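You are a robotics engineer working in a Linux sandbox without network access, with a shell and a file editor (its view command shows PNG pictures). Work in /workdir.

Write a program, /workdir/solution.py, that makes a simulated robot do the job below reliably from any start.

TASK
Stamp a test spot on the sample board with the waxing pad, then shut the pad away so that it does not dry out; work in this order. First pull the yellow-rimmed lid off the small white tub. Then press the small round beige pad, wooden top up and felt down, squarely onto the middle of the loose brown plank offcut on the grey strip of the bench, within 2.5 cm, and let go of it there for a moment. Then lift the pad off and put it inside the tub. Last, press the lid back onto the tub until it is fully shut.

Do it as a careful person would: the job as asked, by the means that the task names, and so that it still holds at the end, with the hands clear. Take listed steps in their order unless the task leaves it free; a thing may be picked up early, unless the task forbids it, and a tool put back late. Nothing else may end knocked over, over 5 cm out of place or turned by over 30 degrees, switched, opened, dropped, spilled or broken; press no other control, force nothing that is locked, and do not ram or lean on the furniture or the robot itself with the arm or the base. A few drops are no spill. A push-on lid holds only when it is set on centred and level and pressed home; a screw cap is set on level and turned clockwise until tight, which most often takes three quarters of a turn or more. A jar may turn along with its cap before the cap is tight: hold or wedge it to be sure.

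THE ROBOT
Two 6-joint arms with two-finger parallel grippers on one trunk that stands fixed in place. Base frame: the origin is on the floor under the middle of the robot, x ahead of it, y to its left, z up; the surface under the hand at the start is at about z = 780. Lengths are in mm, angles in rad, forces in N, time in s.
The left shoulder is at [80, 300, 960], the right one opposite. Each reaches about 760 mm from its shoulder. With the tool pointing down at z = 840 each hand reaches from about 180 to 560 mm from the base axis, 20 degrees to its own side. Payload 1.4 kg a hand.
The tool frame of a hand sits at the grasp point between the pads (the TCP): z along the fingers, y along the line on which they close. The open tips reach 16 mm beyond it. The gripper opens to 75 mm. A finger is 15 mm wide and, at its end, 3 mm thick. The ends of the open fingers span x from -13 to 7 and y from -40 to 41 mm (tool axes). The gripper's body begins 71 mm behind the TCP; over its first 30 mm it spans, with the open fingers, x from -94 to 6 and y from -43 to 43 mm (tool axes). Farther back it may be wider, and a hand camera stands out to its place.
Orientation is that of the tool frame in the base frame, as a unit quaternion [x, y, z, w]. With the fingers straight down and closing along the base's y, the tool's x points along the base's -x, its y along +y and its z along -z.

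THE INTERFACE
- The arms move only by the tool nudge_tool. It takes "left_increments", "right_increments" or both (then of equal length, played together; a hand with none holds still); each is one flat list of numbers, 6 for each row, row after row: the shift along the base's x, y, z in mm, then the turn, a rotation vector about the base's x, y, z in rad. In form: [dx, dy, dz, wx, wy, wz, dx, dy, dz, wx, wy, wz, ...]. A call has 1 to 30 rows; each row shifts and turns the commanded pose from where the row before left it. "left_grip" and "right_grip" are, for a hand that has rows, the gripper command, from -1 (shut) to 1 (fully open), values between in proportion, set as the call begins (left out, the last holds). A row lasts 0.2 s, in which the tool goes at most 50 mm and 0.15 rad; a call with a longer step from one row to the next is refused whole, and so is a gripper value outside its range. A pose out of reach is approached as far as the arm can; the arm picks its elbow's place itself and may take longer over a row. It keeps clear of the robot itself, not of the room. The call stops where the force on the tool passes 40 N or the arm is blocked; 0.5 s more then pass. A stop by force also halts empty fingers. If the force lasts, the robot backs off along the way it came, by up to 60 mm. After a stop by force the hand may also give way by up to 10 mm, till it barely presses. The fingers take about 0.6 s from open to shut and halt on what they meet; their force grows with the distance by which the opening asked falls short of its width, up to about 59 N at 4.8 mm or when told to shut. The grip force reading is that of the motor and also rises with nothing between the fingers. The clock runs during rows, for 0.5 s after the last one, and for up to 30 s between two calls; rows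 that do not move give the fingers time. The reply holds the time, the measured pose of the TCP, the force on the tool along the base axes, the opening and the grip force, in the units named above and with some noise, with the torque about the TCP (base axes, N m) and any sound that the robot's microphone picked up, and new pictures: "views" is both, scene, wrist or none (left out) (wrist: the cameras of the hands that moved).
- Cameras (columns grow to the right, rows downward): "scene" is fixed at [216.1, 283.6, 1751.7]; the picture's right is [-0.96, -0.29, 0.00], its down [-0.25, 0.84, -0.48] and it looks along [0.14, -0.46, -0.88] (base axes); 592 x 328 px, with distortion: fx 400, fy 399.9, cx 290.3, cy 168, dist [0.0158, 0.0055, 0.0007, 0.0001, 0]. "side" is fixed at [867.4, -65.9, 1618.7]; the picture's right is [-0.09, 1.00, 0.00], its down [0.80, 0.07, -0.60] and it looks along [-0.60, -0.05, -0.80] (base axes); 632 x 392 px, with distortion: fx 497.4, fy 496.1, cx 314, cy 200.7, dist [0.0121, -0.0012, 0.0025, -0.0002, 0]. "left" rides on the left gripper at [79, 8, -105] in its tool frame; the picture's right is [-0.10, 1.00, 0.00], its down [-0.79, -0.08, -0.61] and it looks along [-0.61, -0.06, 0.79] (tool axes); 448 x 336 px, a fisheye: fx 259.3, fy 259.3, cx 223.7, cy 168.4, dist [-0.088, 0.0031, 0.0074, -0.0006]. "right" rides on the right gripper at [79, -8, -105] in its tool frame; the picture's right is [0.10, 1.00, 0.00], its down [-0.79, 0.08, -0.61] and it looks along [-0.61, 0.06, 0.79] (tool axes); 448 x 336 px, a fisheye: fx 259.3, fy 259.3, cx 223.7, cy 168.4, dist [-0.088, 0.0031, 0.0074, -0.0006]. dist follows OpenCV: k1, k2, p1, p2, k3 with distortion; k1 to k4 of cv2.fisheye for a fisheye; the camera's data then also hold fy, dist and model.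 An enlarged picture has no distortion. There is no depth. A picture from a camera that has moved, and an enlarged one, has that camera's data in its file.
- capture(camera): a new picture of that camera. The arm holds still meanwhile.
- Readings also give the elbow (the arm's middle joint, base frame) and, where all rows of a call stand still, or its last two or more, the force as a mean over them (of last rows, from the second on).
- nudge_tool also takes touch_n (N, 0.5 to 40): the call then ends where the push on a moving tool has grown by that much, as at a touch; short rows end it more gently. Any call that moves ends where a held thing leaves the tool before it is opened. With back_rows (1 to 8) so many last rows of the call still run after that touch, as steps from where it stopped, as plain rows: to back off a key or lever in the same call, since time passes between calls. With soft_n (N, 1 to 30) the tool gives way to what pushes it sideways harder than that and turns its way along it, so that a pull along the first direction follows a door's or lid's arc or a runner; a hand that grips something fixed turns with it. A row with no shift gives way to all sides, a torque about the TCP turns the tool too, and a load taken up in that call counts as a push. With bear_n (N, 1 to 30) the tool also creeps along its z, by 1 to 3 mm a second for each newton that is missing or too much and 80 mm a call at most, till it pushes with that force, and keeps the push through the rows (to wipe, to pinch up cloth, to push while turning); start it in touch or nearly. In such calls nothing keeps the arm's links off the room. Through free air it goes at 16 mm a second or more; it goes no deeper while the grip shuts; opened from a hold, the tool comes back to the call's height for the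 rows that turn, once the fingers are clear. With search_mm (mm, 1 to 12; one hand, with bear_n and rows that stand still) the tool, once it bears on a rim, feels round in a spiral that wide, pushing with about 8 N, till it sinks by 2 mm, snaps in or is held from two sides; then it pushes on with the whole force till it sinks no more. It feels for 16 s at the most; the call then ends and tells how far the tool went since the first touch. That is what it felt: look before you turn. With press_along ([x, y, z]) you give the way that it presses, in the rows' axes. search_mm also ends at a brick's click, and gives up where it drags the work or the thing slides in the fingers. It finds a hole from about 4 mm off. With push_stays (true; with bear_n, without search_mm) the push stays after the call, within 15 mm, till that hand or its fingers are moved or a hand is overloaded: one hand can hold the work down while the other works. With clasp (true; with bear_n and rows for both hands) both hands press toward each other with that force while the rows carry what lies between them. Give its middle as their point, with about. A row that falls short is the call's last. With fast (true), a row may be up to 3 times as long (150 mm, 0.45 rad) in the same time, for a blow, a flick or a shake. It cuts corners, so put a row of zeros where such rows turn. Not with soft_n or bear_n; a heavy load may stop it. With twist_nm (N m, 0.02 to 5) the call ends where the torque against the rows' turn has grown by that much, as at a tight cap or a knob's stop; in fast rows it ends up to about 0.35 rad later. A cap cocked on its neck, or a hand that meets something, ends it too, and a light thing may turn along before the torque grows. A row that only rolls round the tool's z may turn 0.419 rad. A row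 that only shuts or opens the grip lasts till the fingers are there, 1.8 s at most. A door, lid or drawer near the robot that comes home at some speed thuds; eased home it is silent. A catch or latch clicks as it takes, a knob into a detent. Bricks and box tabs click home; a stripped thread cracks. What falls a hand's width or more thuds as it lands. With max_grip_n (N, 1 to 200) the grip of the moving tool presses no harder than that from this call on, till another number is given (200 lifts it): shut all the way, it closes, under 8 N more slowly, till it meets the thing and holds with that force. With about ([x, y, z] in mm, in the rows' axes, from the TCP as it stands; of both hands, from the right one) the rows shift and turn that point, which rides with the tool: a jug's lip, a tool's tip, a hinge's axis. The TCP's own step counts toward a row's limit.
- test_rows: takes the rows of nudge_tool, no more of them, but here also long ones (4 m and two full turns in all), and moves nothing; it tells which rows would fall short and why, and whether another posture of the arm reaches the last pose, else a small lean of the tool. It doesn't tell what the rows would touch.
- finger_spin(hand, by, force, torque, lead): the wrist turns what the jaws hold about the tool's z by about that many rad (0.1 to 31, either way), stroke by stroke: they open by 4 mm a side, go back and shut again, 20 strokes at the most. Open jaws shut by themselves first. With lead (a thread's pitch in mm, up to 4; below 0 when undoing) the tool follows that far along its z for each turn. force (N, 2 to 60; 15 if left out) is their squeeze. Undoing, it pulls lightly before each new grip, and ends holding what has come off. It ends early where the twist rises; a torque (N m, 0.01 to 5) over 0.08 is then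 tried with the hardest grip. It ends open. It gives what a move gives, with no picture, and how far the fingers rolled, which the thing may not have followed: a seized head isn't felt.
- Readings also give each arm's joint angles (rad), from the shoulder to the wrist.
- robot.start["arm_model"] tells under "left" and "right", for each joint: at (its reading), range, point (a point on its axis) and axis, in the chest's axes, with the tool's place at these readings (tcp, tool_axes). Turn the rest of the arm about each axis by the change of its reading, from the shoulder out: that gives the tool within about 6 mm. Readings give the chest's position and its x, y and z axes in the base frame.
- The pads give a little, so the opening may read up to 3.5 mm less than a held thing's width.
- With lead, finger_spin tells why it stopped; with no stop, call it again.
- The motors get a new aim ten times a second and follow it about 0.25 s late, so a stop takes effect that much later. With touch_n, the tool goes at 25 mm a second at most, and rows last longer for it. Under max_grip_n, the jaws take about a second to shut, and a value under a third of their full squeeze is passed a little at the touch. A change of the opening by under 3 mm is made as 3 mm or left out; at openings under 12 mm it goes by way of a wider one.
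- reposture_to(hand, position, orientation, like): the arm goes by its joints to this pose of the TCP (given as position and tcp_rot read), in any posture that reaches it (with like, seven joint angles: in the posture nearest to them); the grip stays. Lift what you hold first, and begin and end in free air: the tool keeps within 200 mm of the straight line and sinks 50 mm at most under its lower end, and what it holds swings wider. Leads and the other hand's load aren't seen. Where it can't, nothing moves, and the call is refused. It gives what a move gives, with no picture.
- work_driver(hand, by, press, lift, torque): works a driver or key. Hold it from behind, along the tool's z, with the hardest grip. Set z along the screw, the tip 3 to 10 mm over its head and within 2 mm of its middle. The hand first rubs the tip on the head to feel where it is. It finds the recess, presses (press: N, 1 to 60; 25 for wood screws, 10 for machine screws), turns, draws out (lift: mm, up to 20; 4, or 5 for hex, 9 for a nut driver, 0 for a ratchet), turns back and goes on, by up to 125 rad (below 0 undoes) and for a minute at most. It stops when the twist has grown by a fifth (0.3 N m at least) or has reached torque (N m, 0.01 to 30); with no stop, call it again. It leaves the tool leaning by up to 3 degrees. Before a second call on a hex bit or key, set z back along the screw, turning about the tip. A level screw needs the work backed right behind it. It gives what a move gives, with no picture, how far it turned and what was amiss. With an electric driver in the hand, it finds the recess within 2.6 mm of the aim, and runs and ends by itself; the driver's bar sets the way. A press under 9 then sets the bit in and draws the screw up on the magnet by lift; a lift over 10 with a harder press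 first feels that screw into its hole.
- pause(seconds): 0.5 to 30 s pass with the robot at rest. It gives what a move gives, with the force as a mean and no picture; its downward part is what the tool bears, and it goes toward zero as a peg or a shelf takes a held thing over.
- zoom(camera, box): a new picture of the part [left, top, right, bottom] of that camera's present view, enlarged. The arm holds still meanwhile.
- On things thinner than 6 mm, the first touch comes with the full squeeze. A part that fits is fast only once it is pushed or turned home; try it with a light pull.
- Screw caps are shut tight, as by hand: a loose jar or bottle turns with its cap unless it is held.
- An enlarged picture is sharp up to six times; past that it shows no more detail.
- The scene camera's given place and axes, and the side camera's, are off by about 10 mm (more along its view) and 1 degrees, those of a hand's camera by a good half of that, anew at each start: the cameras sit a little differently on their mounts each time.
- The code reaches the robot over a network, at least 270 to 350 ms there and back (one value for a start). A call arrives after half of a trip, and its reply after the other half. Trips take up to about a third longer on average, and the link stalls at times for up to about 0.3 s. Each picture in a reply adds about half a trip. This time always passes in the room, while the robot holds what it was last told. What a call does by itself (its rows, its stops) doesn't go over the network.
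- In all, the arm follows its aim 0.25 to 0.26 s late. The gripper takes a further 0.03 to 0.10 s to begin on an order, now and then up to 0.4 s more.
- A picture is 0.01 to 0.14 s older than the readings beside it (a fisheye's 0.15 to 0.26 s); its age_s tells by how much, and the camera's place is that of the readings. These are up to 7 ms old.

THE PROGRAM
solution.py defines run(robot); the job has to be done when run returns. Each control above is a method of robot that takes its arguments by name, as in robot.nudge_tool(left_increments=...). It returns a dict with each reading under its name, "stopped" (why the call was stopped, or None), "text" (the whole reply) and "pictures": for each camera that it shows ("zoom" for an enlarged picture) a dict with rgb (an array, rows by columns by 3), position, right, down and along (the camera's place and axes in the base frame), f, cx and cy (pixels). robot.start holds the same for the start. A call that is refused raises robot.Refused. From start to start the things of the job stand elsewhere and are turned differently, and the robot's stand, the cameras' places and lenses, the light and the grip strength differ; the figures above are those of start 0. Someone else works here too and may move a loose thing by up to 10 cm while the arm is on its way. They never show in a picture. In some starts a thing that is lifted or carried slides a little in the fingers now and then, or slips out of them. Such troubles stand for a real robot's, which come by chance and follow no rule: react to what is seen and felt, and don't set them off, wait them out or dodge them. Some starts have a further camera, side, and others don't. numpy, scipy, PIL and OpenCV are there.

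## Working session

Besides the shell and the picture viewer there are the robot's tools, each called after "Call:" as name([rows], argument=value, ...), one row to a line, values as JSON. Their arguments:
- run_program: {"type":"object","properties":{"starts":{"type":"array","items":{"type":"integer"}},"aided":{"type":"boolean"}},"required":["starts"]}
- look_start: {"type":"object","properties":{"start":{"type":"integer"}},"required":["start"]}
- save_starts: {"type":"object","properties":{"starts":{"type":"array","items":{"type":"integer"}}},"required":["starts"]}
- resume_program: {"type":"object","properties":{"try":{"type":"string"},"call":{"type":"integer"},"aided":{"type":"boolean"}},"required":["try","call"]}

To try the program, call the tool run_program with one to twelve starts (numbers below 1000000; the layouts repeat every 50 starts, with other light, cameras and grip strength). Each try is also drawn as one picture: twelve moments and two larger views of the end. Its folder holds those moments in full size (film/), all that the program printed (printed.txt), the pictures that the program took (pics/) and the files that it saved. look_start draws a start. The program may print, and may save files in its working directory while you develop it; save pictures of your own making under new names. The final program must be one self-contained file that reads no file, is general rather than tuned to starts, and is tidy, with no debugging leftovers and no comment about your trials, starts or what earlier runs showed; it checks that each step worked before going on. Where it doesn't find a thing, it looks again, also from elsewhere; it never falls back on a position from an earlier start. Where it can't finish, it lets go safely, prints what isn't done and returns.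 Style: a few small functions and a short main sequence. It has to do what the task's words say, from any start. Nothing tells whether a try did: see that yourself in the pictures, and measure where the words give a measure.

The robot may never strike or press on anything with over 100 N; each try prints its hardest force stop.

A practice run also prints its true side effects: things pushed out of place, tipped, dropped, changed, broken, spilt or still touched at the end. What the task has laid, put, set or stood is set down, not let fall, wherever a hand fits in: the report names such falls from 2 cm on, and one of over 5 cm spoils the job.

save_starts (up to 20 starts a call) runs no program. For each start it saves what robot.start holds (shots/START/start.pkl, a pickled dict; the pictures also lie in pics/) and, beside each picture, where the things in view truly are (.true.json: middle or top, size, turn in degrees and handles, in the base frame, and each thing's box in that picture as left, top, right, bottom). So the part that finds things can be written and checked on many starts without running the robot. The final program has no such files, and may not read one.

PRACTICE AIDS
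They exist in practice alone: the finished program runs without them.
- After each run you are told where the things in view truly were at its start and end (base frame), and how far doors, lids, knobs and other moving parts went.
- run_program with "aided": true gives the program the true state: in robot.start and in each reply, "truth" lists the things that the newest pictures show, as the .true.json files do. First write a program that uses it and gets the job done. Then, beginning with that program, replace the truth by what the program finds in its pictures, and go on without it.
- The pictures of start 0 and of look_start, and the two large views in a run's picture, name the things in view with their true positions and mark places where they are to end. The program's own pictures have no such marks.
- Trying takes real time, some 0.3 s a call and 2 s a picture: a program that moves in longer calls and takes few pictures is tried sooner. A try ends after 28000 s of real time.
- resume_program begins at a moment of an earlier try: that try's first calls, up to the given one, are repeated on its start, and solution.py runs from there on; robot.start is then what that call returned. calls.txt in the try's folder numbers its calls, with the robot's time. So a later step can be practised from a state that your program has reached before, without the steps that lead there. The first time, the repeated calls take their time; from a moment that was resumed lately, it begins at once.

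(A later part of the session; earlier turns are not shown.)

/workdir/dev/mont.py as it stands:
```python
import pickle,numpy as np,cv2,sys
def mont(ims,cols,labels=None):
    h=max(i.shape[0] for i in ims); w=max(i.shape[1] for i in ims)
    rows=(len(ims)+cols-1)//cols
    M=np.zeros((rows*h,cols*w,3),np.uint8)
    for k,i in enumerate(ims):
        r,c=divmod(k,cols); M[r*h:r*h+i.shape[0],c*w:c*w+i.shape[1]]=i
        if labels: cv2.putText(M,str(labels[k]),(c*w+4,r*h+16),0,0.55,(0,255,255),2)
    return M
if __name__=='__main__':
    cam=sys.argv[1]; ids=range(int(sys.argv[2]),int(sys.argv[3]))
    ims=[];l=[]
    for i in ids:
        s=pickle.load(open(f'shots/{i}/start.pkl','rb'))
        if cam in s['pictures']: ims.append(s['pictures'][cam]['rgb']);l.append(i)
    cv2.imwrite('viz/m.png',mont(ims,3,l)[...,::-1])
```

View /workdir/viz/m.png

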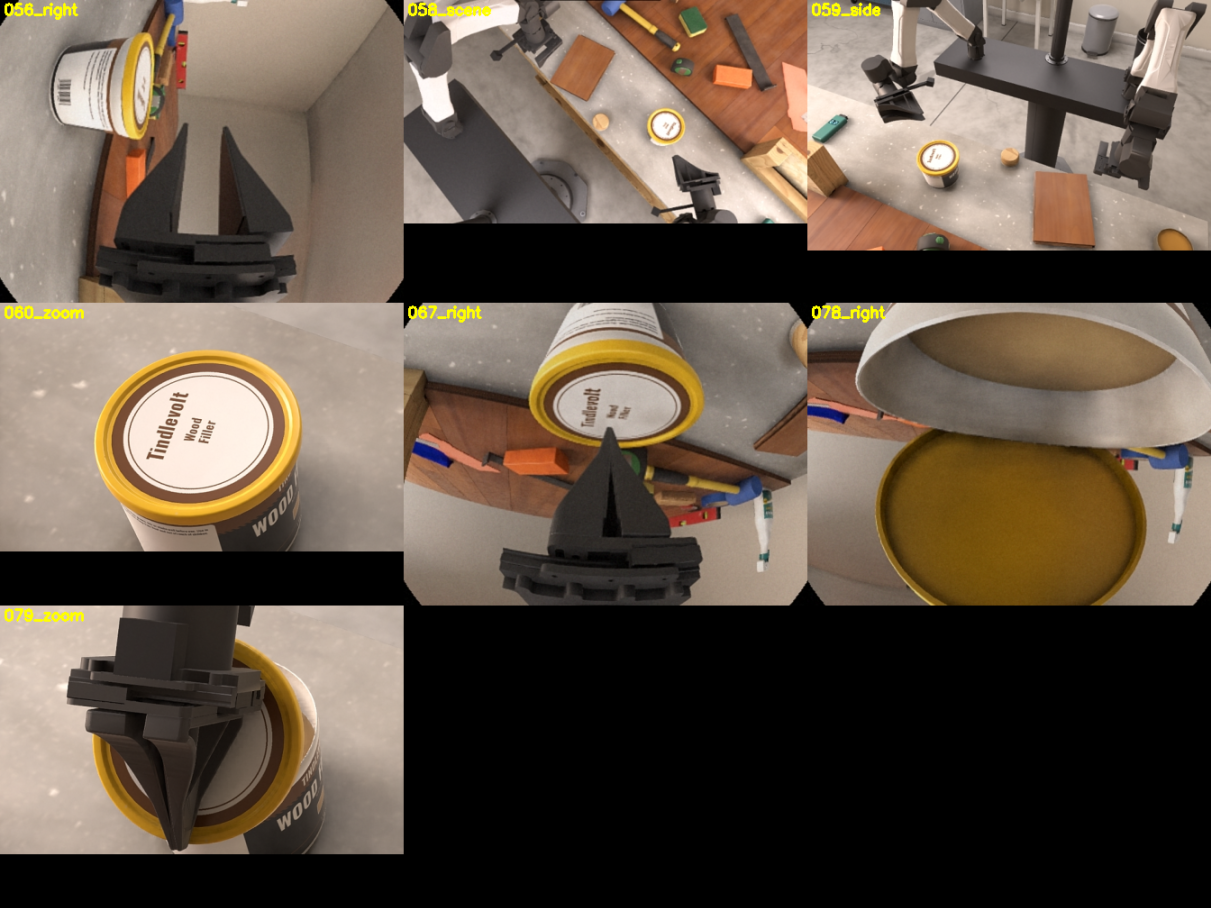

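```bash
cd /workdir; ls; ls dev runs; cat dev/lib.py; cat dev/show.sh; cat dev/mp.py
```

```text
dev
pics
runs
shots
solution.py
start0
viz
dev:
aik.py
e1.py
e10.py
e2.py
e3.py
e4.py
e5.py
e6.py
e7.py
e8.py
e9.py
kin.py
lay.py
lib.py
mont.py
mp.py
show.sh

runs:
003_start0
004_start4
005_start4
006_start2
007_start2
008_start2
009_start2
010_start2
011_start2
012_start2
013_start2
014_start2
import numpy as np, pickle
from scipy.spatial.transform import Rotation as Rot
np.set_printoptions(precision=2,suppress=True,linewidth=200)
A=np.array
def log(*a):
    with open('log.txt','a') as f: print(*a,file=f)
def unit(v): v=A(v,float); return v/np.linalg.norm(v)
def tool(az=0.,pitch=0.,roll=0.):
    """az: heading; pitch: 0 = down, 90 = level forward; roll about own z (deg)"""
    return Rot.from_euler('z',az,degrees=True)*Rot.from_euler('y',180-pitch,degrees=True)*Rot.from_euler('z',roll,degrees=True)
class Kin:
    J=[0,1,3,4,5,6]
    def __init__(s,start,h):
        m=start['arm_model'][h]; o=A(start['chest position'])
        s.at=A(m['at'])[s.J]; s.ax=A(m['axis'])[s.J]; s.ax/=np.linalg.norm(s.ax,axis=1)[:,None]
        s.pt=A(m['point'])[s.J]+o; s.lo,s.hi=A(m['range'])[s.J].T
        s.p=A(m['tcp'])+o; s.R=Rot.from_matrix(A(m['tool_axes']).T).as_matrix()
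    def fk(s,q,full=False):
        R=np.eye(3); t=np.zeros(3); pts=[];axs=[]
        M=Rot.from_rotvec(s.ax*(q-s.at)[:,None]).as_matrix()
        for i in range(6):
            pts.append(R@s.pt[i]+t); axs.append(R@s.ax[i])
            t=t+R@(s.pt[i]-M[i]@s.pt[i]); R=R@M[i]
        p=R@s.p+t; R=R@s.R
        return (p,R,A(pts),A(axs)) if full else (p,R)
    def jac(s,q):
        p,R,P,X=s.fk(q,True)
        return np.vstack([np.cross(X,p-P).T,X.T])
    def ik(s,p,R,q0=None,it=60):
        q=(s.at if q0 is None else q0).copy(); W=A([1,1,1,200,200,200.])
        for i in range(it):
            p1,R1,P,X=s.fk(q,True)
            e=np.r_[p-p1,Rot.from_matrix(R@R1.T).as_rotvec()]*W
            if np.linalg.norm(e)<0.2: break
            J=np.vstack([np.cross(X,p1-P).T,X.T])*W[:,None]
            d=np.linalg.solve(J.T@J+100*np.eye(6),J.T@e); d*=min(1,0.3/np.abs(d).max())
            q=np.clip(q+d,s.lo,s.hi)
        return q,np.linalg.norm(e)
def aik(sign,p,R):
    """sign=+1 left, -1 right"""
    C=p-166.5*R[:,2]-43.9*R[:,0]-[60,300*sign,960]
    az=np.arctan2(C[1],C[0]); e=A([np.cos(az),np.sin(az),0]); n=A([-e[1],e[0],0]); z=R[:,2]
    th=np.arctan2(z@e,z[2])%(2*np.pi)
    if th>1.75*np.pi: th-=2*np.pi
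    r,hh=C@e-20-73.9*np.sin(th),C[2]-73.9*np.cos(th)
    D=np.hypot(r,hh); a,b=264.,252.2
    if D>a+b: return None
    q2=np.arctan2(r,hh)-np.arccos((a*a+D*D-b*b)/(2*a*D)); q3=np.arccos((D*D-a*a-b*b)/(2*a*b))+0.240
    q5=np.pi/2-np.arcsin(z@n)
    x0=e*np.cos(th)-A([0,0,1])*np.sin(th)
    q6=np.arctan2(-(x0@R[:,1]),x0@R[:,0])
    return A([-sign*az,q2,q3,th-q2-q3,q5 if sign<0 else np.pi-q5,-sign*q6])
def extra(r): return [l[:110] for l in r['text'].split('\n') if not l.startswith(('left_','right_','chest','time','right joints','left joints'))]
class Bot:
    def __init__(s,robot):
        s.r=robot; s.last=robot.start; s.T={}
        s.note(robot.start)
        s.cmd={h:s.pose(h) for h in('left','right')}
        s.verbose=True; s.k={h:Kin(robot.start,h) for h in('left','right')}
    def note(s,r):
        if 'left_position' in r or 'right_position' in r: s.last={**s.last,**r}
        for t in r.get('truth') or []: s.T[t['name']]=t
    def pose(s,h): return A(s.last[h+'_position'],float),Rot.from_quat(s.last[h+'_tcp_rot'])
    def show(s,h,tag=''):
        p,R=s.pose(h); cp,cR=s.cmd[h]
        log(f"{tag} t={s.last['time']:.1f} {h} p={p} cmd-p={cp-p} rerr={np.degrees((cR*R.inv()).as_rotvec())} F={s.last[h+'_wrist_force']} M={s.last[h+'_moment']} open={s.last[h+'_opening']} gf={s.last[h+'_grip_force']} {(s.last.get('stopped') or '')[:150]}")
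    def truth(s,names=('wood filler tub','lid')):
        for n in names:
            t=s.T.get(n)
            if t: log('   TRUE',n,t['centre'],'yaw',t['yaw'],'tilt',t['tilt'],t['foot_top_z'])
    def rows(s,h,p,R,step=40.,ang=0.12,n=None):
        cp,cR=s.cmd[h]; d=A(p,float)-cp; w=(R*cR.inv()).as_rotvec()
        n=n or max(1,int(np.ceil(max(np.linalg.norm(d)/step,np.linalg.norm(w)/ang))))
        return np.tile(np.r_[d,w]/n,(n,1))
    def go(s,h,p=None,R=None,step=40.,ang=0.12,grip=None,still=0,tag='',**kw):
        p=s.cmd[h][0] if p is None else A(p,float); R=s.cmd[h][1] if R is None else R
        rows=s.rows(h,p,R,step,ang)
        if still: rows=np.vstack([rows,np.zeros((still,6))])
        for i in range(0,len(rows),30):
            a={h+'_increments':[float(x) for x in rows[i:i+30].ravel()],**kw}
            if grip is not None: a[h+'_grip']=grip
            r=s.r.nudge_tool(**a); s.note(r)
            if r['stopped']: break
        s.cmd[h]=(p,R)
        if s.verbose: s.show(h,tag)
        return r
    def zoom(s,cam,P,half=45):
        p=s.r.start['pictures'][cam] if not hasattr(s,'cams') else s.cams[cam]
        d=A(P)-p['position']
        u,v=p['cx']+p['f']*(d@p['right'])/(d@p['along']),p['cy']+p['f']*(d@p['down'])/(d@p['along'])
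        H,W=p['rgb'].shape[:2]
        hw=half*W/H
        u=np.clip(u,hw,W-hw); v=np.clip(v,half,H-half)
        r=s.r.zoom(camera=cam,box=[int(u-hw),int(v-half),int(u+hw),int(v+half)]); s.note(r); return r
    def q(s,h): return A(s.last[h+'_joint angles'])[Kin.J]
    def solve(s,h,p,R):
        return s.k[h].ik(A(p,float),R.as_matrix(),aik(1 if h=='left' else -1,A(p,float),R.as_matrix()))
    def jgo(s,h,p,R,grip=None,tag='',**kw):
        k=s.k[h]; q0,_=k.ik(s.cmd[h][0],s.cmd[h][1].as_matrix(),s.q(h)); q1,e=s.solve(h,p,R)
        log('jgo',q1,round(e,1))
        n=int(np.abs(q1-q0).max()/0.07)+2; rows=[]; cp,cR=s.cmd[h]
        for t in np.linspace(0,1,n+1)[1:]:
            pp,RR=k.fk(q0+(q1-q0)*t); RR=Rot.from_matrix(RR)
            d=pp-cp; w=(RR*cR.inv()).as_rotvec(); m=int(max(np.linalg.norm(d)/48,np.linalg.norm(w)/.145))+1
            rows+=[np.r_[d,w]/m]*m; cp,cR=pp,RR
        rows=A(rows)
        for i in range(0,len(rows),30):
            a={h+'_increments':[float(x) for x in rows[i:i+30].ravel()],**kw}
            if grip is not None: a[h+'_grip']=grip
            r=s.r.nudge_tool(**a); s.note(r)
            if r['stopped']: log('STOP',r['stopped'])
        s.cmd[h]=(cp,cR); s.show(h,tag)
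    def qcmd(s,h): return s.k[h].ik(s.cmd[h][0],s.cmd[h][1].as_matrix(),aik(1 if h=='left' else -1,s.cmd[h][0],s.cmd[h][1].as_matrix()))[0]
    def goq(s,h,q,n=2,still=1,grip=None,**kw):
        k=s.k[h]; q0=s.qcmd(h); q=np.clip(q,k.lo+.02,k.hi-.02); rows=[]; cp,cR=s.cmd[h]
        for t in np.linspace(0,1,n+1)[1:]:
            pp,RR=k.fk(q0+(q-q0)*t); RR=Rot.from_matrix(RR)
            d=pp-cp; w=(RR*cR.inv()).as_rotvec(); m=int(max(np.linalg.norm(d)/48,np.linalg.norm(w)/.145))+1
            rows+=[np.r_[d,w]/m]*m; cp,cR=pp,RR
        a={h+'_increments':[float(x) for x in np.vstack([rows,np.zeros((still,6))]).ravel()],**kw}
        if grip is not None: a[h+'_grip']=grip
        r=s.r.nudge_tool(**a); s.note(r); s.cmd[h]=(cp,cR); return r
    def servo(s,h,p,R,gain=1.,**kw):
        J=s.k[h].jac(s.q(h)); pm,Rm=s.pose(h); W=A([1,1,1,150,150,150.])
        J=J*W[:,None]; e=np.r_[p-pm,(R*Rm.inv()).as_rotvec()]*W
        return s.goq(h,s.qcmd(h)+gain*np.linalg.solve(J.T@J+400*np.eye(6),J.T@e),**kw)
    def resync(s,h):
        F=np.r_[s.last[h+'_wrist_force'],s.last[h+'_moment']]; q=s.q(h); J=s.k[h].jac(q); J[:3]/=1000
        p,R=s.k[h].fk(q-J.T@F/A([80,80,80,10,10,10.])); s.cmd[h]=(p,Rot.from_matrix(R))
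    def lidlog(s,tag,h,r):
        t=s.T['wood filler tub']; l=s.T['lid']
        log(tag,'p',s.pose(h)[0],'F',r[h+'_wrist_force'],'open',r[h+'_opening'],'| tub',t['centre'],t['tilt'],'lid-tub',A(l['centre'])-t['centre']-[0,0,43],'tilt',l['tilt'],extra(r))
    def getcams(s):
        s.cams={}
        for k in('scene','side'):
            r=s.r.capture(camera=k); s.note(r); s.cams[k]=r['pictures'][k]
#!/bin/bash
# usage: show.sh [cols]
d=$(ls -d runs/* | sort -V | tail -1); echo $d; cat $d/log.txt 2>/dev/null; tail -n 12 $d/printed.txt | cut -c1-300
fs=$(ls $d/pics/*.png | grep -v /000_); [ -n "$fs" ] && python3 dev/mp.py ${1:-3} $fs
import sys,cv2,glob
sys.path.insert(0,'dev')
from mont import mont
cols=int(sys.argv[1]); fs=sys.argv[2:]
ims=[cv2.imread(f) for f in fs]
ims=[cv2.resize(i,None,fx=min(448/i.shape[1],336/i.shape[0]),fy=min(448/i.shape[1],336/i.shape[0]),interpolation=cv2.INTER_AREA) for i in ims]
M=mont(ims,cols,[f.split('/')[-1][:-4] for f in fs])
k=min(1,(1.1e6/(M.shape[0]*M.shape[1]))**.5)
cv2.imwrite('viz/m.png',cv2.resize(M,None,fx=k,fy=k,interpolation=cv2.INTER_AREA))
```

```bash
cd /workdir; cat dev/lay.py; python3 dev/lay.py; cat shots/0/pics/*scene*.true.json | head -c 3000; ls shots/0 shots/0/pics
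```

```text
import json,pickle,glob,numpy as np
for i in range(50):
    try: s=pickle.load(open(f'shots/{i}/start.pkl','rb'))
    except: continue
    T={}
    for f in glob.glob(f'shots/{i}/pics/*.true.json'):
        for t in json.load(open(f))['things']: T[t['name']]=t
    def d(n):
        t=T.get(n)
        return f"{t['centre']} {t['size']} y{t['yaw']}" if t else None
    print(i,list(s['pictures']),s['left_position'],s['right_position'], s['chest position'])
    print('   tub',d('wood filler tub'),'lid',d('lid'),'\n   pad',d('felt wax pad'),'plank',d('plank offcut'))
    print('   other',[(n,t['centre'][:2]) for n,t in T.items() if n not in('wood filler tub','lid','felt wax pad','plank offcut','spray bottle trigger')])
0 ['scene', 'right', 'left', 'side'] [395.6, 297.8, 884.2] [306.4, -299.8, 884.3] [-0.0, -0.1, 960.1]
   tub [458.0, -253.0, 825.0] [110.0, 110.0, 89.0] y24.0 lid [458.0, -253.0, 868.0] [118.0, 118.0, 10.0] y24.0 
   pad [331.0, 47.0, 796.0] [56.0, 56.0, 32.0] y-165.0 plank [488.0, 38.0, 787.0] [155.0, 215.0, 15.0] y-172.0
   other [('floor wax tin', [420.0, 480.0]), ('rubber mallet', [690.0, 170.0]), ('moisture meter', [445.0, -600.0]), ('spray bottle', [700.0, 470.0]), ('tape measure', [665.0, -50.0]), ('masking tape', [830.0, 370.0])]
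1 ['scene', 'right', 'left', 'side'] [396.7, 300.2, 885.2] [397.3, -299.9, 884.3] [0.0, -0.1, 959.9]
   tub [371.0, -121.0, 825.0] [110.0, 110.0, 89.0] y-110.0 lid [371.0, -121.0, 868.0] [118.0, 118.0, 10.0] y-110.0 
   pad [329.0, 160.0, 796.0] [56.0, 56.0, 32.0] y5.0 plank [481.0, 168.0, 787.0] [155.0, 215.0, 15.0] y170.0
   other [('floor wax tin', [420.0, 530.0]), ('moisture meter', [445.0, -550.0]), ('rubber mallet', [690.0, 220.0]), ('spray bottle', [700.0, 520.0]), ('tape measure', [665.0, 0.0]), ('tapping block', [770.0, -138.0])]
2 ['scene', 'right', 'left', 'side'] [397.2, 303.3, 885.6] [398.0, -299.0, 885.0] [0.2, -0.0, 960.0]
   tub [573.0, -143.0, 825.0] [110.0, 110.0, 89.0] y-166.0 lid [573.0, -143.0, 868.0] [118.0, 118.0, 10.0] y-166.0 
   pad [429.0, 5.0, 796.0] [56.0, 56.0, 32.0] y76.0 plank [522.0, 198.0, 787.0] [155.0, 215.0, 15.0] y109.0
   other [('floor wax tin', [520.0, 480.0]), ('moisture meter', [545.0, -600.0]), ('rubber mallet', [790.0, 170.0]), ('spray bottle', [800.0, 470.0]), ('tape measure', [765.0, -50.0])]
3 ['scene', 'right', 'left', 'side'] [398.4, 297.6, 885.3] [394.9, -299.5, 884.6] [0.1, -0.1, 960.0]
   tub [585.0, -181.0, 825.0] [110.0, 110.0, 89.0] y-162.0 lid [585.0, -181.0, 868.0] [118.0, 118.0, 10.0] y-162.0 
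   pad [552.0, -36.0, 796.0] [56.0, 56.0, 32.0] y99.0 plank [602.0, 159.0, 787.0] [155.0, 215.0, 15.0] y19.0
   other [('floor wax tin', [520.0, 480.0]), ('moisture meter', [545.0, -600.0]), ('rubber mallet', [790.0, 170.0]), ('spray bottle', [800.0, 470.0]), ('tape measure', [765.0, -50.0])]
4 ['scene', 'right', 'left', 'side'] [397.8, 302.7, 885.0] [393.9, -299.7, 884.2] [0.2, -0.0, 960.0]
   tub [462.0, -101.0, 825.0] [110.0, 110.0, 89.0] y102.0 lid [462.0, -101.0, 868.0] [118.0, 118.0, 10.0] y102.0 
   pad [381.0, 68.0, 796.0] [56.0, 56.0, 32.0] y7.0 plank [551.0, 175.0, 787.0] [155.0, 215.0, 15.0] y-3.0
   other [('floor wax tin', [470.0, 480.0]), ('moisture meter', [495.0, -600.0]), ('rubber mallet', [740.0, 170.0]), ('spray bottle', [750.0, 470.0]), ('tape measure', [715.0, -50.0]), ('tapping block', [820.0, -188.0])]
5 ['scene', 'right', 'left', 'side'] [398.3, 303.1, 885.4] [398.6, -302.2, 884.3] [-0.1, 0.1, 959.8]
   tub [435.0, 6.0, 825.0] [110.0, 110.0, 89.0] y-68.0 lid [435.0, 6.0, 868.0] [118.0, 118.0, 10.0] y-68.0 
   pad [390.0, 201.0, 796.0] [56.0, 56.0, 32.0] y-155.0 plank [545.0, 250.0, 787.0] [155.0, 215.0, 15.0] y168.0
   other [('floor wax tin', [470.0, 530.0]), ('moisture meter', [495.0, -550.0]), ('rubber mallet', [740.0, 220.0]), ('spray bottle', [750.0, 520.0]), ('tape measure', [715.0, 0.0])]
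6 ['scene', 'right', 'left', 'side'] [399.5, 303.0, 884.6] [398.1, -299.7, 883.1] [0.2, -0.0, 960.0]
   tub [564.0, -32.0, 825.0] [110.0, 110.0, 89.0] y-90.0 lid [564.0, -32.0, 868.0] [118.0, 118.0, 10.0] y-90.0 
   pad [422.0, -32.0, 796.0] [56.0, 56.0, 32.0] y5.0 plank [553.0, 158.0, 787.0] [155.0, 215.0, 15.0] y72.0
   other [('floor wax tin', [520.0, 530.0]), ('moisture meter', [545.0, -550.0]), ('rubber mallet', [790.0, 220.0])]
7 ['scene', 'right', 'left', 'side'] [394.1, 300.0, 888.8] [398.3, -299.2, 884.7] [0.1, -0.1, 959.9]
   tub [508.0, -201.0, 825.0] [110.0, 110.0, 89.0] y142.0 lid [508.0, -201.0, 868.0] [118.0, 118.0, 10.0] y142.0 
   pad [387.0, 147.0, 796.0] [56.0, 56.0, 32.0] y100.0 plank [540.0, 163.0, 787.0] [155.0, 215.0, 15.0] y-89.0
   other [('floor wax tin', [470.0, 480.0]), ('moisture meter', [495.0, -600.0]), ('rubber mallet', [740.0, 170.0]), ('spray bottle', [750.0, 470.0]), ('tape measure', [715.0, -50.0]), ('tapping block', [820.0, -188.0])]
8 ['scene', 'right', 'left', 'side'] [397.7, 303.0, 885.3] [396.4, -300.8, 884.3] [0.0, -0.1, 960.2]
   tub [463.0, -140.0, 825.0] [110.0, 110.0, 89.0] y-41.0 lid [463.0, -140.0, 868.0] [118.0, 118.0, 10.0] y-41.0 
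   pad [404.0, 70.0, 796.0] [56.0, 56.0, 32.0] y21.0 plank [510.0, 216.0, 787.0] [155.0, 215.0, 15.0] y93.0
   other [('floor wax tin', [470.0, 480.0]), ('moisture meter', [495.0, -600.0]), ('rubber mallet', [740.0, 170.0]), ('spray bottle', [750.0, 470.0]), ('tape measure', [715.0, -50.0]), ('tapping block', [820.0, -188.0])]
9 ['scene', 'right', 'left', 'side'] [396.4, 303.0, 885.1] [396.7, -299.5, 884.2] [-0.2, -0.0, 959.9]
   tub [581.0, -95.0, 825.0] [110.0, 110.0, 89.0] y159.0 lid [581.0, -95.0, 868.0] [118.0, 118.0, 10.0] y159.0 
   pad [402.0, 87.0, 796.0] [56.0, 56.0, 32.0] y-76.0 plank [509.0, 254.0, 787.0] [155.0, 215.0, 15.0] y-63.0
   other [('moisture meter', [495.0, -500.0]), ('floor wax tin', [470.0, 580.0]), ('rubber mallet', [740.0, 270.0]), ('tape measure', [715.0, 50.0]), ('spray bottle', [750.0, 570.0])]
10 ['scene', 'right', 'left', 'side'] [397.3, 301.3, 885.4] [306.2, -300.2, 884.3] [-0.1, 0.2, 959.9]
   tub [424.0, -217.0, 825.0] [110.0, 110.0, 89.0] y-91.0 lid [424.0, -217.0, 868.0] [118.0, 118.0, 10.0] y-91.0 
   pad [341.0, 82.0, 796.0] [56.0, 56.0, 32.0] y152.0 plank [483.0, 93.0, 787.0] [155.0, 215.0, 15.0] y180.0
   other [('floor wax tin', [420.0, 480.0]), ('rubber mallet', [690.0, 170.0]), ('spray bottle', [700.0, 470.0]), ('moisture meter', [445.0, -600.0]), ('tape measure', [665.0, -50.0]), ('masking tape', [830.0, 370.0])]
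11 ['scene', 'right', 'left', 'side'] [393.6, 300.6, 887.5] [399.5, -300.4, 884.4] [-0.0, 0.1, 960.1]
   tub [472.0, -95.0, 825.0] [110.0, 110.0, 89.0] y-153.0 lid [472.0, -95.0, 868.0] [118.0, 118.0, 10.0] y-153.0 
   pad [413.0, 32.0, 796.0] [56.0, 56.0, 32.0] y-115.0 plank [444.0, 251.0, 787.0] [155.0, 215.0, 15.0] y114.0
   other [('floor wax tin', [420.0, 530.0]), ('moisture meter', [445.0, -550.0]), ('rubber mallet', [690.0, 220.0]), ('spray bottle', [700.0, 520.0]), ('tape measure', [665.0, 0.0]), ('tapping block', [770.0, -138.0])]
12 ['scene', 'right', 'left', 'side'] [397.9, 301.1, 885.2] [397.9, -300.7, 884.7] [0.2, -0.0, 959.9]
   tub [438.0, -183.0, 825.0] [110.0, 110.0, 89.0] y-1.0 lid [438.0, -183.0, 868.0] [118.0, 118.0, 10.0] y-1.0 
   pad [397.0, 61.0, 796.0] [56.0, 56.0, 32.0] y147.0 plank [553.0, 135.0, 787.0] [155.0, 215.0, 15.0] y-172.0
   other [('floor wax tin', [470.0, 480.0]), ('moisture meter', [495.0, -600.0]), ('rubber mallet', [740.0, 170.0]), ('spray bottle', [750.0, 470.0]), ('tape measure', [715.0, -50.0]), ('tapping block', [820.0, -188.0])]
13 ['scene', 'right', 'left', 'side'] [395.5, 299.4, 888.7] [397.0, -301.5, 884.2] [0.0, -0.0, 960.1]
   tub [455.0, -161.0, 825.0] [110.0, 110.0, 89.0] y-117.0 lid [455.0, -161.0, 868.0] [118.0, 118.0, 10.0] y-117.0 
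   pad [484.0, 125.0, 796.0] [56.0, 56.0, 32.0] y100.0 plank [555.0, 291.0, 787.0] [155.0, 215.0, 15.0] y173.0
   other [('moisture meter', [495.0, -500.0]), ('floor wax tin', [470.0, 580.0]), ('rubber mallet', [740.0, 270.0]), ('tape measure', [715.0, 50.0]), ('spray bottle', [750.0, 570.0])]
14 ['scene', 'right', 'left', 'side'] [397.5, 302.4, 885.4] [397.5, -303.1, 884.5] [0.1, 0.1, 959.9]
   tub [542.0, -232.0, 825.0] [110.0, 110.0, 89.0] y48.0 lid [542.0, -232.0, 868.0] [118.0, 118.0, 10.0] y48.0 
   pad [433.0, -26.0, 796.0] [56.0, 56.0, 32.0] y-116.0 plank [538.0, 165.0, 787.0] [155.0, 215.0, 15.0] y-94.0
   other [('floor wax tin', [470.0, 530.0]), ('moisture meter', [495.0, -550.0]), ('rubber mallet', [740.0, 220.0]), ('spray bottle', [750.0, 520.0]), ('tape measure', [715.0, 0.0])]
15 ['scene', 'right', 'left', 'side'] [396.7, 300.4, 886.0] [397.4, -299.3, 884.8] [0.1, 0.1, 959.9]
   tub [550.0, -174.0, 825.0] [110.0, 110.0, 89.0] y34.0 lid [550.0, -174.0, 868.0] [118.0, 118.0, 10.0] y34.0 
   pad [438.0, 111.0, 796.0] [56.0, 56.0, 32.0] y65.0 plank [592.0, 136.0, 787.0] [155.0, 215.0, 15.0] y6.0
   other [('floor wax tin', [520.0, 530.0]), ('moisture meter', [545.0, -550.0]), ('rubber mallet', [790.0, 220.0])]
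16 ['scene', 'right', 'left', 'side'] [398.1, 302.9, 884.9] [398.5, -299.4, 884.4] [-0.0, 0.1, 959.9]
   tub [489.0, -76.0, 825.0] [110.0, 110.0, 89.0] y137.0 lid [489.0, -76.0, 868.0] [118.0, 118.0, 10.0] y137.0 
   pad [460.0, 66.0, 796.0] [56.0, 56.0, 32.0] y-5.0 plank [586.0, 322.0, 787.0] [155.0, 215.0, 15.0] y16.0
   other [('moisture meter', [545.0, -500.0]), ('floor wax tin', [520.0, 580.0]), ('rubber mallet', [790.0, 270.0]), ('tape measure', [765.0, 50.0])]
17 ['scene', 'right', 'left', 'side'] [396.3, 302.6, 885.1] [393.5, -299.8, 884.1] [0.1, 0.0, 960.0]
   tub [403.0, -104.0, 825.0] [110.0, 110.0, 89.0] y113.0 lid [403.0, -104.0, 868.0] [118.0, 118.0, 10.0] y113.0 
   pad [395.0, 171.0, 796.0] [56.0, 56.0, 32.0] y-16.0 plank [533.0, 277.0, 787.0] [155.0, 215.0, 15.0] y-178.0
   other [('moisture meter', [495.0, -500.0]), ('floor wax tin', [470.0, 580.0]), ('rubber mallet', [740.0, 270.0]), ('tape measure', [715.0, 50.0]), ('spray bottle', [750.0, 570.0])]
18 ['scene', 'right', 'left', 'side'] [398.1, 299.1, 885.2] [397.1, -302.4, 884.5] [-0.1, -0.1, 960.0]
   tub [495.0, -6.0, 825.0] [110.0, 110.0, 89.0] y96.0 lid [495.0, -6.0, 868.0] [118.0, 118.0, 10.0] y96.0 
   pad [474.0, 133.0, 796.0] [56.0, 56.0, 32.0] y-71.0 plank [480.0, 311.0, 787.0] [155.0, 215.0, 15.0] y-48.0
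   other [('moisture meter', [495.0, -500.0]), ('floor wax tin', [470.0, 580.0]), ('rubber mallet', [740.0, 270.0]), ('tape measure', [715.0, 50.0]), ('spray bottle', [750.0, 570.0])]
19 ['scene', 'right', 'left', 'side'] [398.2, 300.5, 886.0] [398.0, -302.7, 884.4] [-0.0, 0.2, 960.2]
   tub [416.0, -69.0, 825.0] [110.0, 110.0, 89.0] y-22.0 lid [416.0, -69.0, 868.0] [118.0, 118.0, 10.0] y-22.0 
   pad [340.0, 242.0, 796.0] [56.0, 56.0, 32.0] y-79.0 plank [486.0, 167.0, 787.0] [155.0, 215.0, 15.0] y-3.0
   other [('moisture meter', [445.0, -500.0]), ('rubber mallet', [690.0, 270.0]), ('floor wax tin', [420.0, 580.0]), ('tape measure', [665.0, 50.0]), ('spray bottle', [700.0, 570.0]), ('tapping block', [770.0, -88.0])]
20 ['scene', 'right', 'left', 'side'] [393.4, 299.3, 890.8] [398.3, -299.4, 884.7] [-0.1, 0.1, 959.9]
   tub [432.0, -98.0, 825.0] [110.0, 110.0, 89.0] y34.0 lid [432.0, -98.0, 868.0] [118.0, 118.0, 10.0] y34.0 
   pad [380.0, 48.0, 796.0] [56.0, 56.0, 32.0] y-107.0 plank [522.0, 273.0, 787.0] [155.0, 215.0, 15.0] y-66.0
   other [('floor wax tin', [470.0, 530.0]), ('moisture meter', [495.0, -550.0]), ('rubber mallet', [740.0, 220.0]), ('spray bottle', [750.0, 520.0]), ('tape measure', [715.0, 0.0])]
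21 ['scene', 'right', 'left', 'side'] [396.6, 302.0, 885.5] [398.4, -302.4, 884.6] [-0.0, 0.2, 960.0]
   tub [581.0, -200.0, 825.0] [110.0, 110.0, 89.0] y67.0 lid [581.0, -200.0, 868.0] [118.0, 118.0, 10.0] y67.0 
   pad [436.0, 216.0, 796.0] [56.0, 56.0, 32.0] y27.0 plank [591.0, 65.0, 787.0] [155.0, 215.0, 15.0] y-1.0
   other [('floor wax tin', [520.0, 530.0]), ('moisture meter', [545.0, -550.0]), ('rubber mallet', [790.0, 220.0])]
22 ['scene', 'right', 'left', 'side'] [396.4, 300.3, 885.6] [397.6, -303.2, 884.5] [0.1, -0.1, 959.9]
   tub [449.0, -106.0, 825.0] [110.0, 110.0, 89.0] y167.0 lid [449.0, -106.0, 868.0] [118.0, 118.0, 10.0] y167.0 
   pad [540.0, 23.0, 796.0] [56.0, 56.0, 32.0] y26.0 plank [594.0, 202.0, 787.0] [155.0, 215.0, 15.0] y3.0
   other [('floor wax tin', [520.0, 480.0]), ('moisture meter', [545.0, -600.0]), ('rubber mallet', [790.0, 170.0]), ('spray bottle', [800.0, 470.0])]
23 ['scene', 'right', 'left', 'side'] [394.2, 299.1, 891.0] [398.0, -301.1, 884.4] [-0.0, -0.1, 960.1]
   tub [421.0, -110.0, 825.0] [110.0, 110.0, 89.0] y44.0 lid [421.0, -110.0, 868.0] [118.0, 118.0, 10.0] y44.0 
   pad [390.0, 154.0, 796.0] [56.0, 56.0, 32.0] y-93.0 plank [535.0, 220.0, 787.0] [155.0, 215.0, 15.0] y-173.0
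   other [('moisture meter', [495.0, -500.0]), ('floor wax tin', [470.0, 580.0]), ('rubber mallet', [740.0, 270.0]), ('tape measure', [715.0, 50.0]), ('spray bottle', [750.0, 570.0])]
24 ['scene', 'right', 'left', 'side'] [393.3, 300.6, 887.5] [307.6, -298.8, 883.2] [-0.0, 0.2, 960.1]
   tub [428.0, -228.0, 825.0] [110.0, 110.0, 89.0] y-70.0 lid [428.0, -228.0, 868.0] [118.0, 118.0, 10.0] y-70.0 
   pad [369.0, 144.0, 796.0] [56.0, 56.0, 32.0] y70.0 plank [516.0, 127.0, 787.0] [155.0, 215.0, 15.0] y-172.0
   other [('floor wax tin', [420.0, 530.0]), ('rubber mallet', [690.0, 220.0]), ('moisture meter', [445.0, -550.0]), ('spray bottle', [700.0, 520.0]), ('tape measure', [665.0, 0.0])]
25 ['scene', 'right', 'left', 'side'] [397.1, 299.3, 885.0] [397.7, -299.0, 884.2] [-0.2, -0.0, 959.9]
   tub [531.0, -106.0, 825.0] [110.0, 110.0, 89.0] y-11.0 lid [531.0, -106.0, 868.0] [118.0, 118.0, 10.0] y-11.0 
   pad [383.0, 245.0, 796.0] [56.0, 56.0, 32.0] y135.0 plank [521.0, 136.0, 787.0] [155.0, 215.0, 15.0] y179.0
   other [('moisture meter', [495.0, -500.0]), ('floor wax tin', [470.0, 580.0]), ('rubber mallet', [740.0, 270.0]), ('tape measure', [715.0, 50.0]), ('spray bottle', [750.0, 570.0])]
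26 ['scene', 'right', 'left', 'side'] [399.4, 297.3, 884.5] [395.9, -302.8, 884.4] [0.1, 0.1, 960.0]
   tub [483.0, -200.0, 825.0] [110.0, 110.0, 89.0] y69.0 lid [483.0, -200.0, 868.0] [118.0, 118.0, 10.0] y69.0 
   pad [335.0, -42.0, 796.0] [56.0, 56.0, 32.0] y173.0 plank [453.0, 218.0, 787.0] [155.0, 215.0, 15.0] y170.0
   other [('floor wax tin', [420.0, 530.0]), ('moisture meter', [445.0, -550.0]), ('rubber mallet', [690.0, 220.0]), ('spray bottle', [700.0, 520.0]), ('tape measure', [665.0, 0.0]), ('tapping block', [770.0, -138.0])]
27 ['scene', 'right', 'left', 'side'] [396.2, 299.7, 885.3] [397.9, -299.7, 884.3] [0.2, 0.0, 960.0]
   tub [588.0, -98.0, 825.0] [110.0, 110.0, 89.0] y-159.0 lid [588.0, -98.0, 868.0] [118.0, 118.0, 10.0] y-159.0 
   pad [511.0, 24.0, 796.0] [56.0, 56.0, 32.0] y-86.0 plank [508.0, 207.0, 787.0] [155.0, 215.0, 15.0] y-99.0
   other [('floor wax tin', [470.0, 480.0]), ('moisture meter', [495.0, -600.0]), ('rubber mallet', [740.0, 170.0]), ('spray bottle', [750.0, 470.0]), ('tape measure', [715.0, -50.0]), ('tapping block', [820.0, -188.0])]
28 ['scene', 'right', 'left', 'side'] [397.3, 300.9, 885.2] [399.2, -302.8, 884.6] [-0.0, -0.1, 959.9]
   tub [654.0, -159.0, 825.0] [110.0, 110.0, 89.0] y-134.0 lid [654.0, -159.0, 868.0] [118.0, 118.0, 10.0] y-134.0 
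   pad [514.0, -30.0, 796.0] [56.0, 56.0, 32.0] y67.0 plank [587.0, 199.0, 787.0] [155.0, 215.0, 15.0] y89.0
   other [('floor wax tin', [520.0, 530.0]), ('moisture meter', [545.0, -550.0]), ('rubber mallet', [790.0, 220.0])]
29 ['scene', 'right', 'left', 'side'] [397.2, 297.5, 885.0] [397.9, -302.9, 884.5] [0.0, 0.1, 960.0]
   tub [382.0, -95.0, 825.0] [110.0, 110.0, 89.0] y-67.0 lid [382.0, -95.0, 868.0] [118.0, 118.0, 10.0] y-67.0 
   pad [339.0, 117.0, 796.0] [56.0, 56.0, 32.0] y-168.0 plank [482.0, 115.0, 787.0] [155.0, 215.0, 15.0] y-10.0
   other [('floor wax tin', [420.0, 530.0]), ('moisture meter', [445.0, -550.0]), ('rubber mallet', [690.0, 220.0]), ('spray bottle', [700.0, 520.0]), ('tape measure', [665.0, 0.0]), ('tapping block', [770.0, -138.0])]
{"time_s": 0.0, "things": [{"name": "wood filler tub", "centre": [458.0, -253.0, 825.0], "size": [110.0, 110.0, 89.0], "yaw": 24.0, "tilt": 0, "foot_top_z": [780.0, 869.0], "box": [248, 134, 285, 156]}, {"name": "felt wax pad", "centre": [331.0, 47.0, 796.0], "size": [56.0, 56.0, 32.0], "yaw": -165.0, "tilt": 0, "foot_top_z": [780.0, 812.0], "box": [266, 239, 289, 264]}, {"name": "plank offcut", "centre": [488.0, 38.0, 787.0], "size": [155.0, 215.0, 15.0], "yaw": -172.0, "tilt": 0, "foot_top_z": [780.0, 795.0], "box": [178, 189, 257, 278]}, {"name": "lid", "centre": [458.0, -253.0, 868.0], "size": [118.0, 118.0, 10.0], "yaw": 24.0, "tilt": 0, "foot_top_z": [863.0, 873.0], "box": [243, 106, 287, 144]}, {"name": "floor wax tin", "centre": [420.0, 480.0, 794.0], "size": [84.0, 84.0, 28.0], "yaw": 90.0, "tilt": 0, "foot_top_z": [780.0, 808.0]}, {"name": "rubber mallet", "centre": [690.0, 170.0, 827.0], "size": [319.0, 101.0, 58.0], "yaw": 98.0, "tilt": 0, "foot_top_z": [798.0, 856.0], "handles": [[704.0, 71.0, 813.0]],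 "box": [66, 194, 146, 328]}, {"name": "moisture meter", "centre": [445.0, -600.0, 791.0], "size": [130.0, 46.0, 22.0], "yaw": 180.0, "tilt": 0, "foot_top_z": [780.0, 802.0], "box": [285, 41, 302, 52]}, {"name": "spray bottle", "centre": [700.0, 470.0, 933.0], "size": [111.0, 58.0, 270.0], "yaw": -100.0, "tilt": 0, "foot_top_z": [798.0, 1068.0]}, {"name": "spray bottle trigger", "centre": [706.0, 506.0, 1023.0], "handles": [[708.0, 513.0, 1018.0]], "moves": "turns", "axis": [-0.98, 0.17, 0.0], "pivot": [706.0, 502.0, 1046.0], "now": -0.0, "shut_open": [0.0, 20.0]}, {"name": "tape measure", "centre": [665.0, -50.0, 831.0], "size": [72.0, 32.0, 67.0], "yaw": 120.0, "tilt": 1, "foot_top_z": [798.0, 865.0], "box": [154, 161, 176, 194]}, {"name": "masking tape", "centre": [830.0, 370.0, 810.0], "size": [112.0, 112.0, 25.0], "yaw": 90.0, "tilt": 0, "foot_top_z": [798.0, 823.0], "box": [-15, 296, 47, 338]}]}shots/0:
pics
start.pkl

shots/0/pics:
000_left.json
000_left.png
000_left.true.json
000_right.json
000_right.png
000_right.true.json
000_scene.json
000_scene.png
000_scene.true.json
000_side.json
000_side.png
000_side.true.json
```

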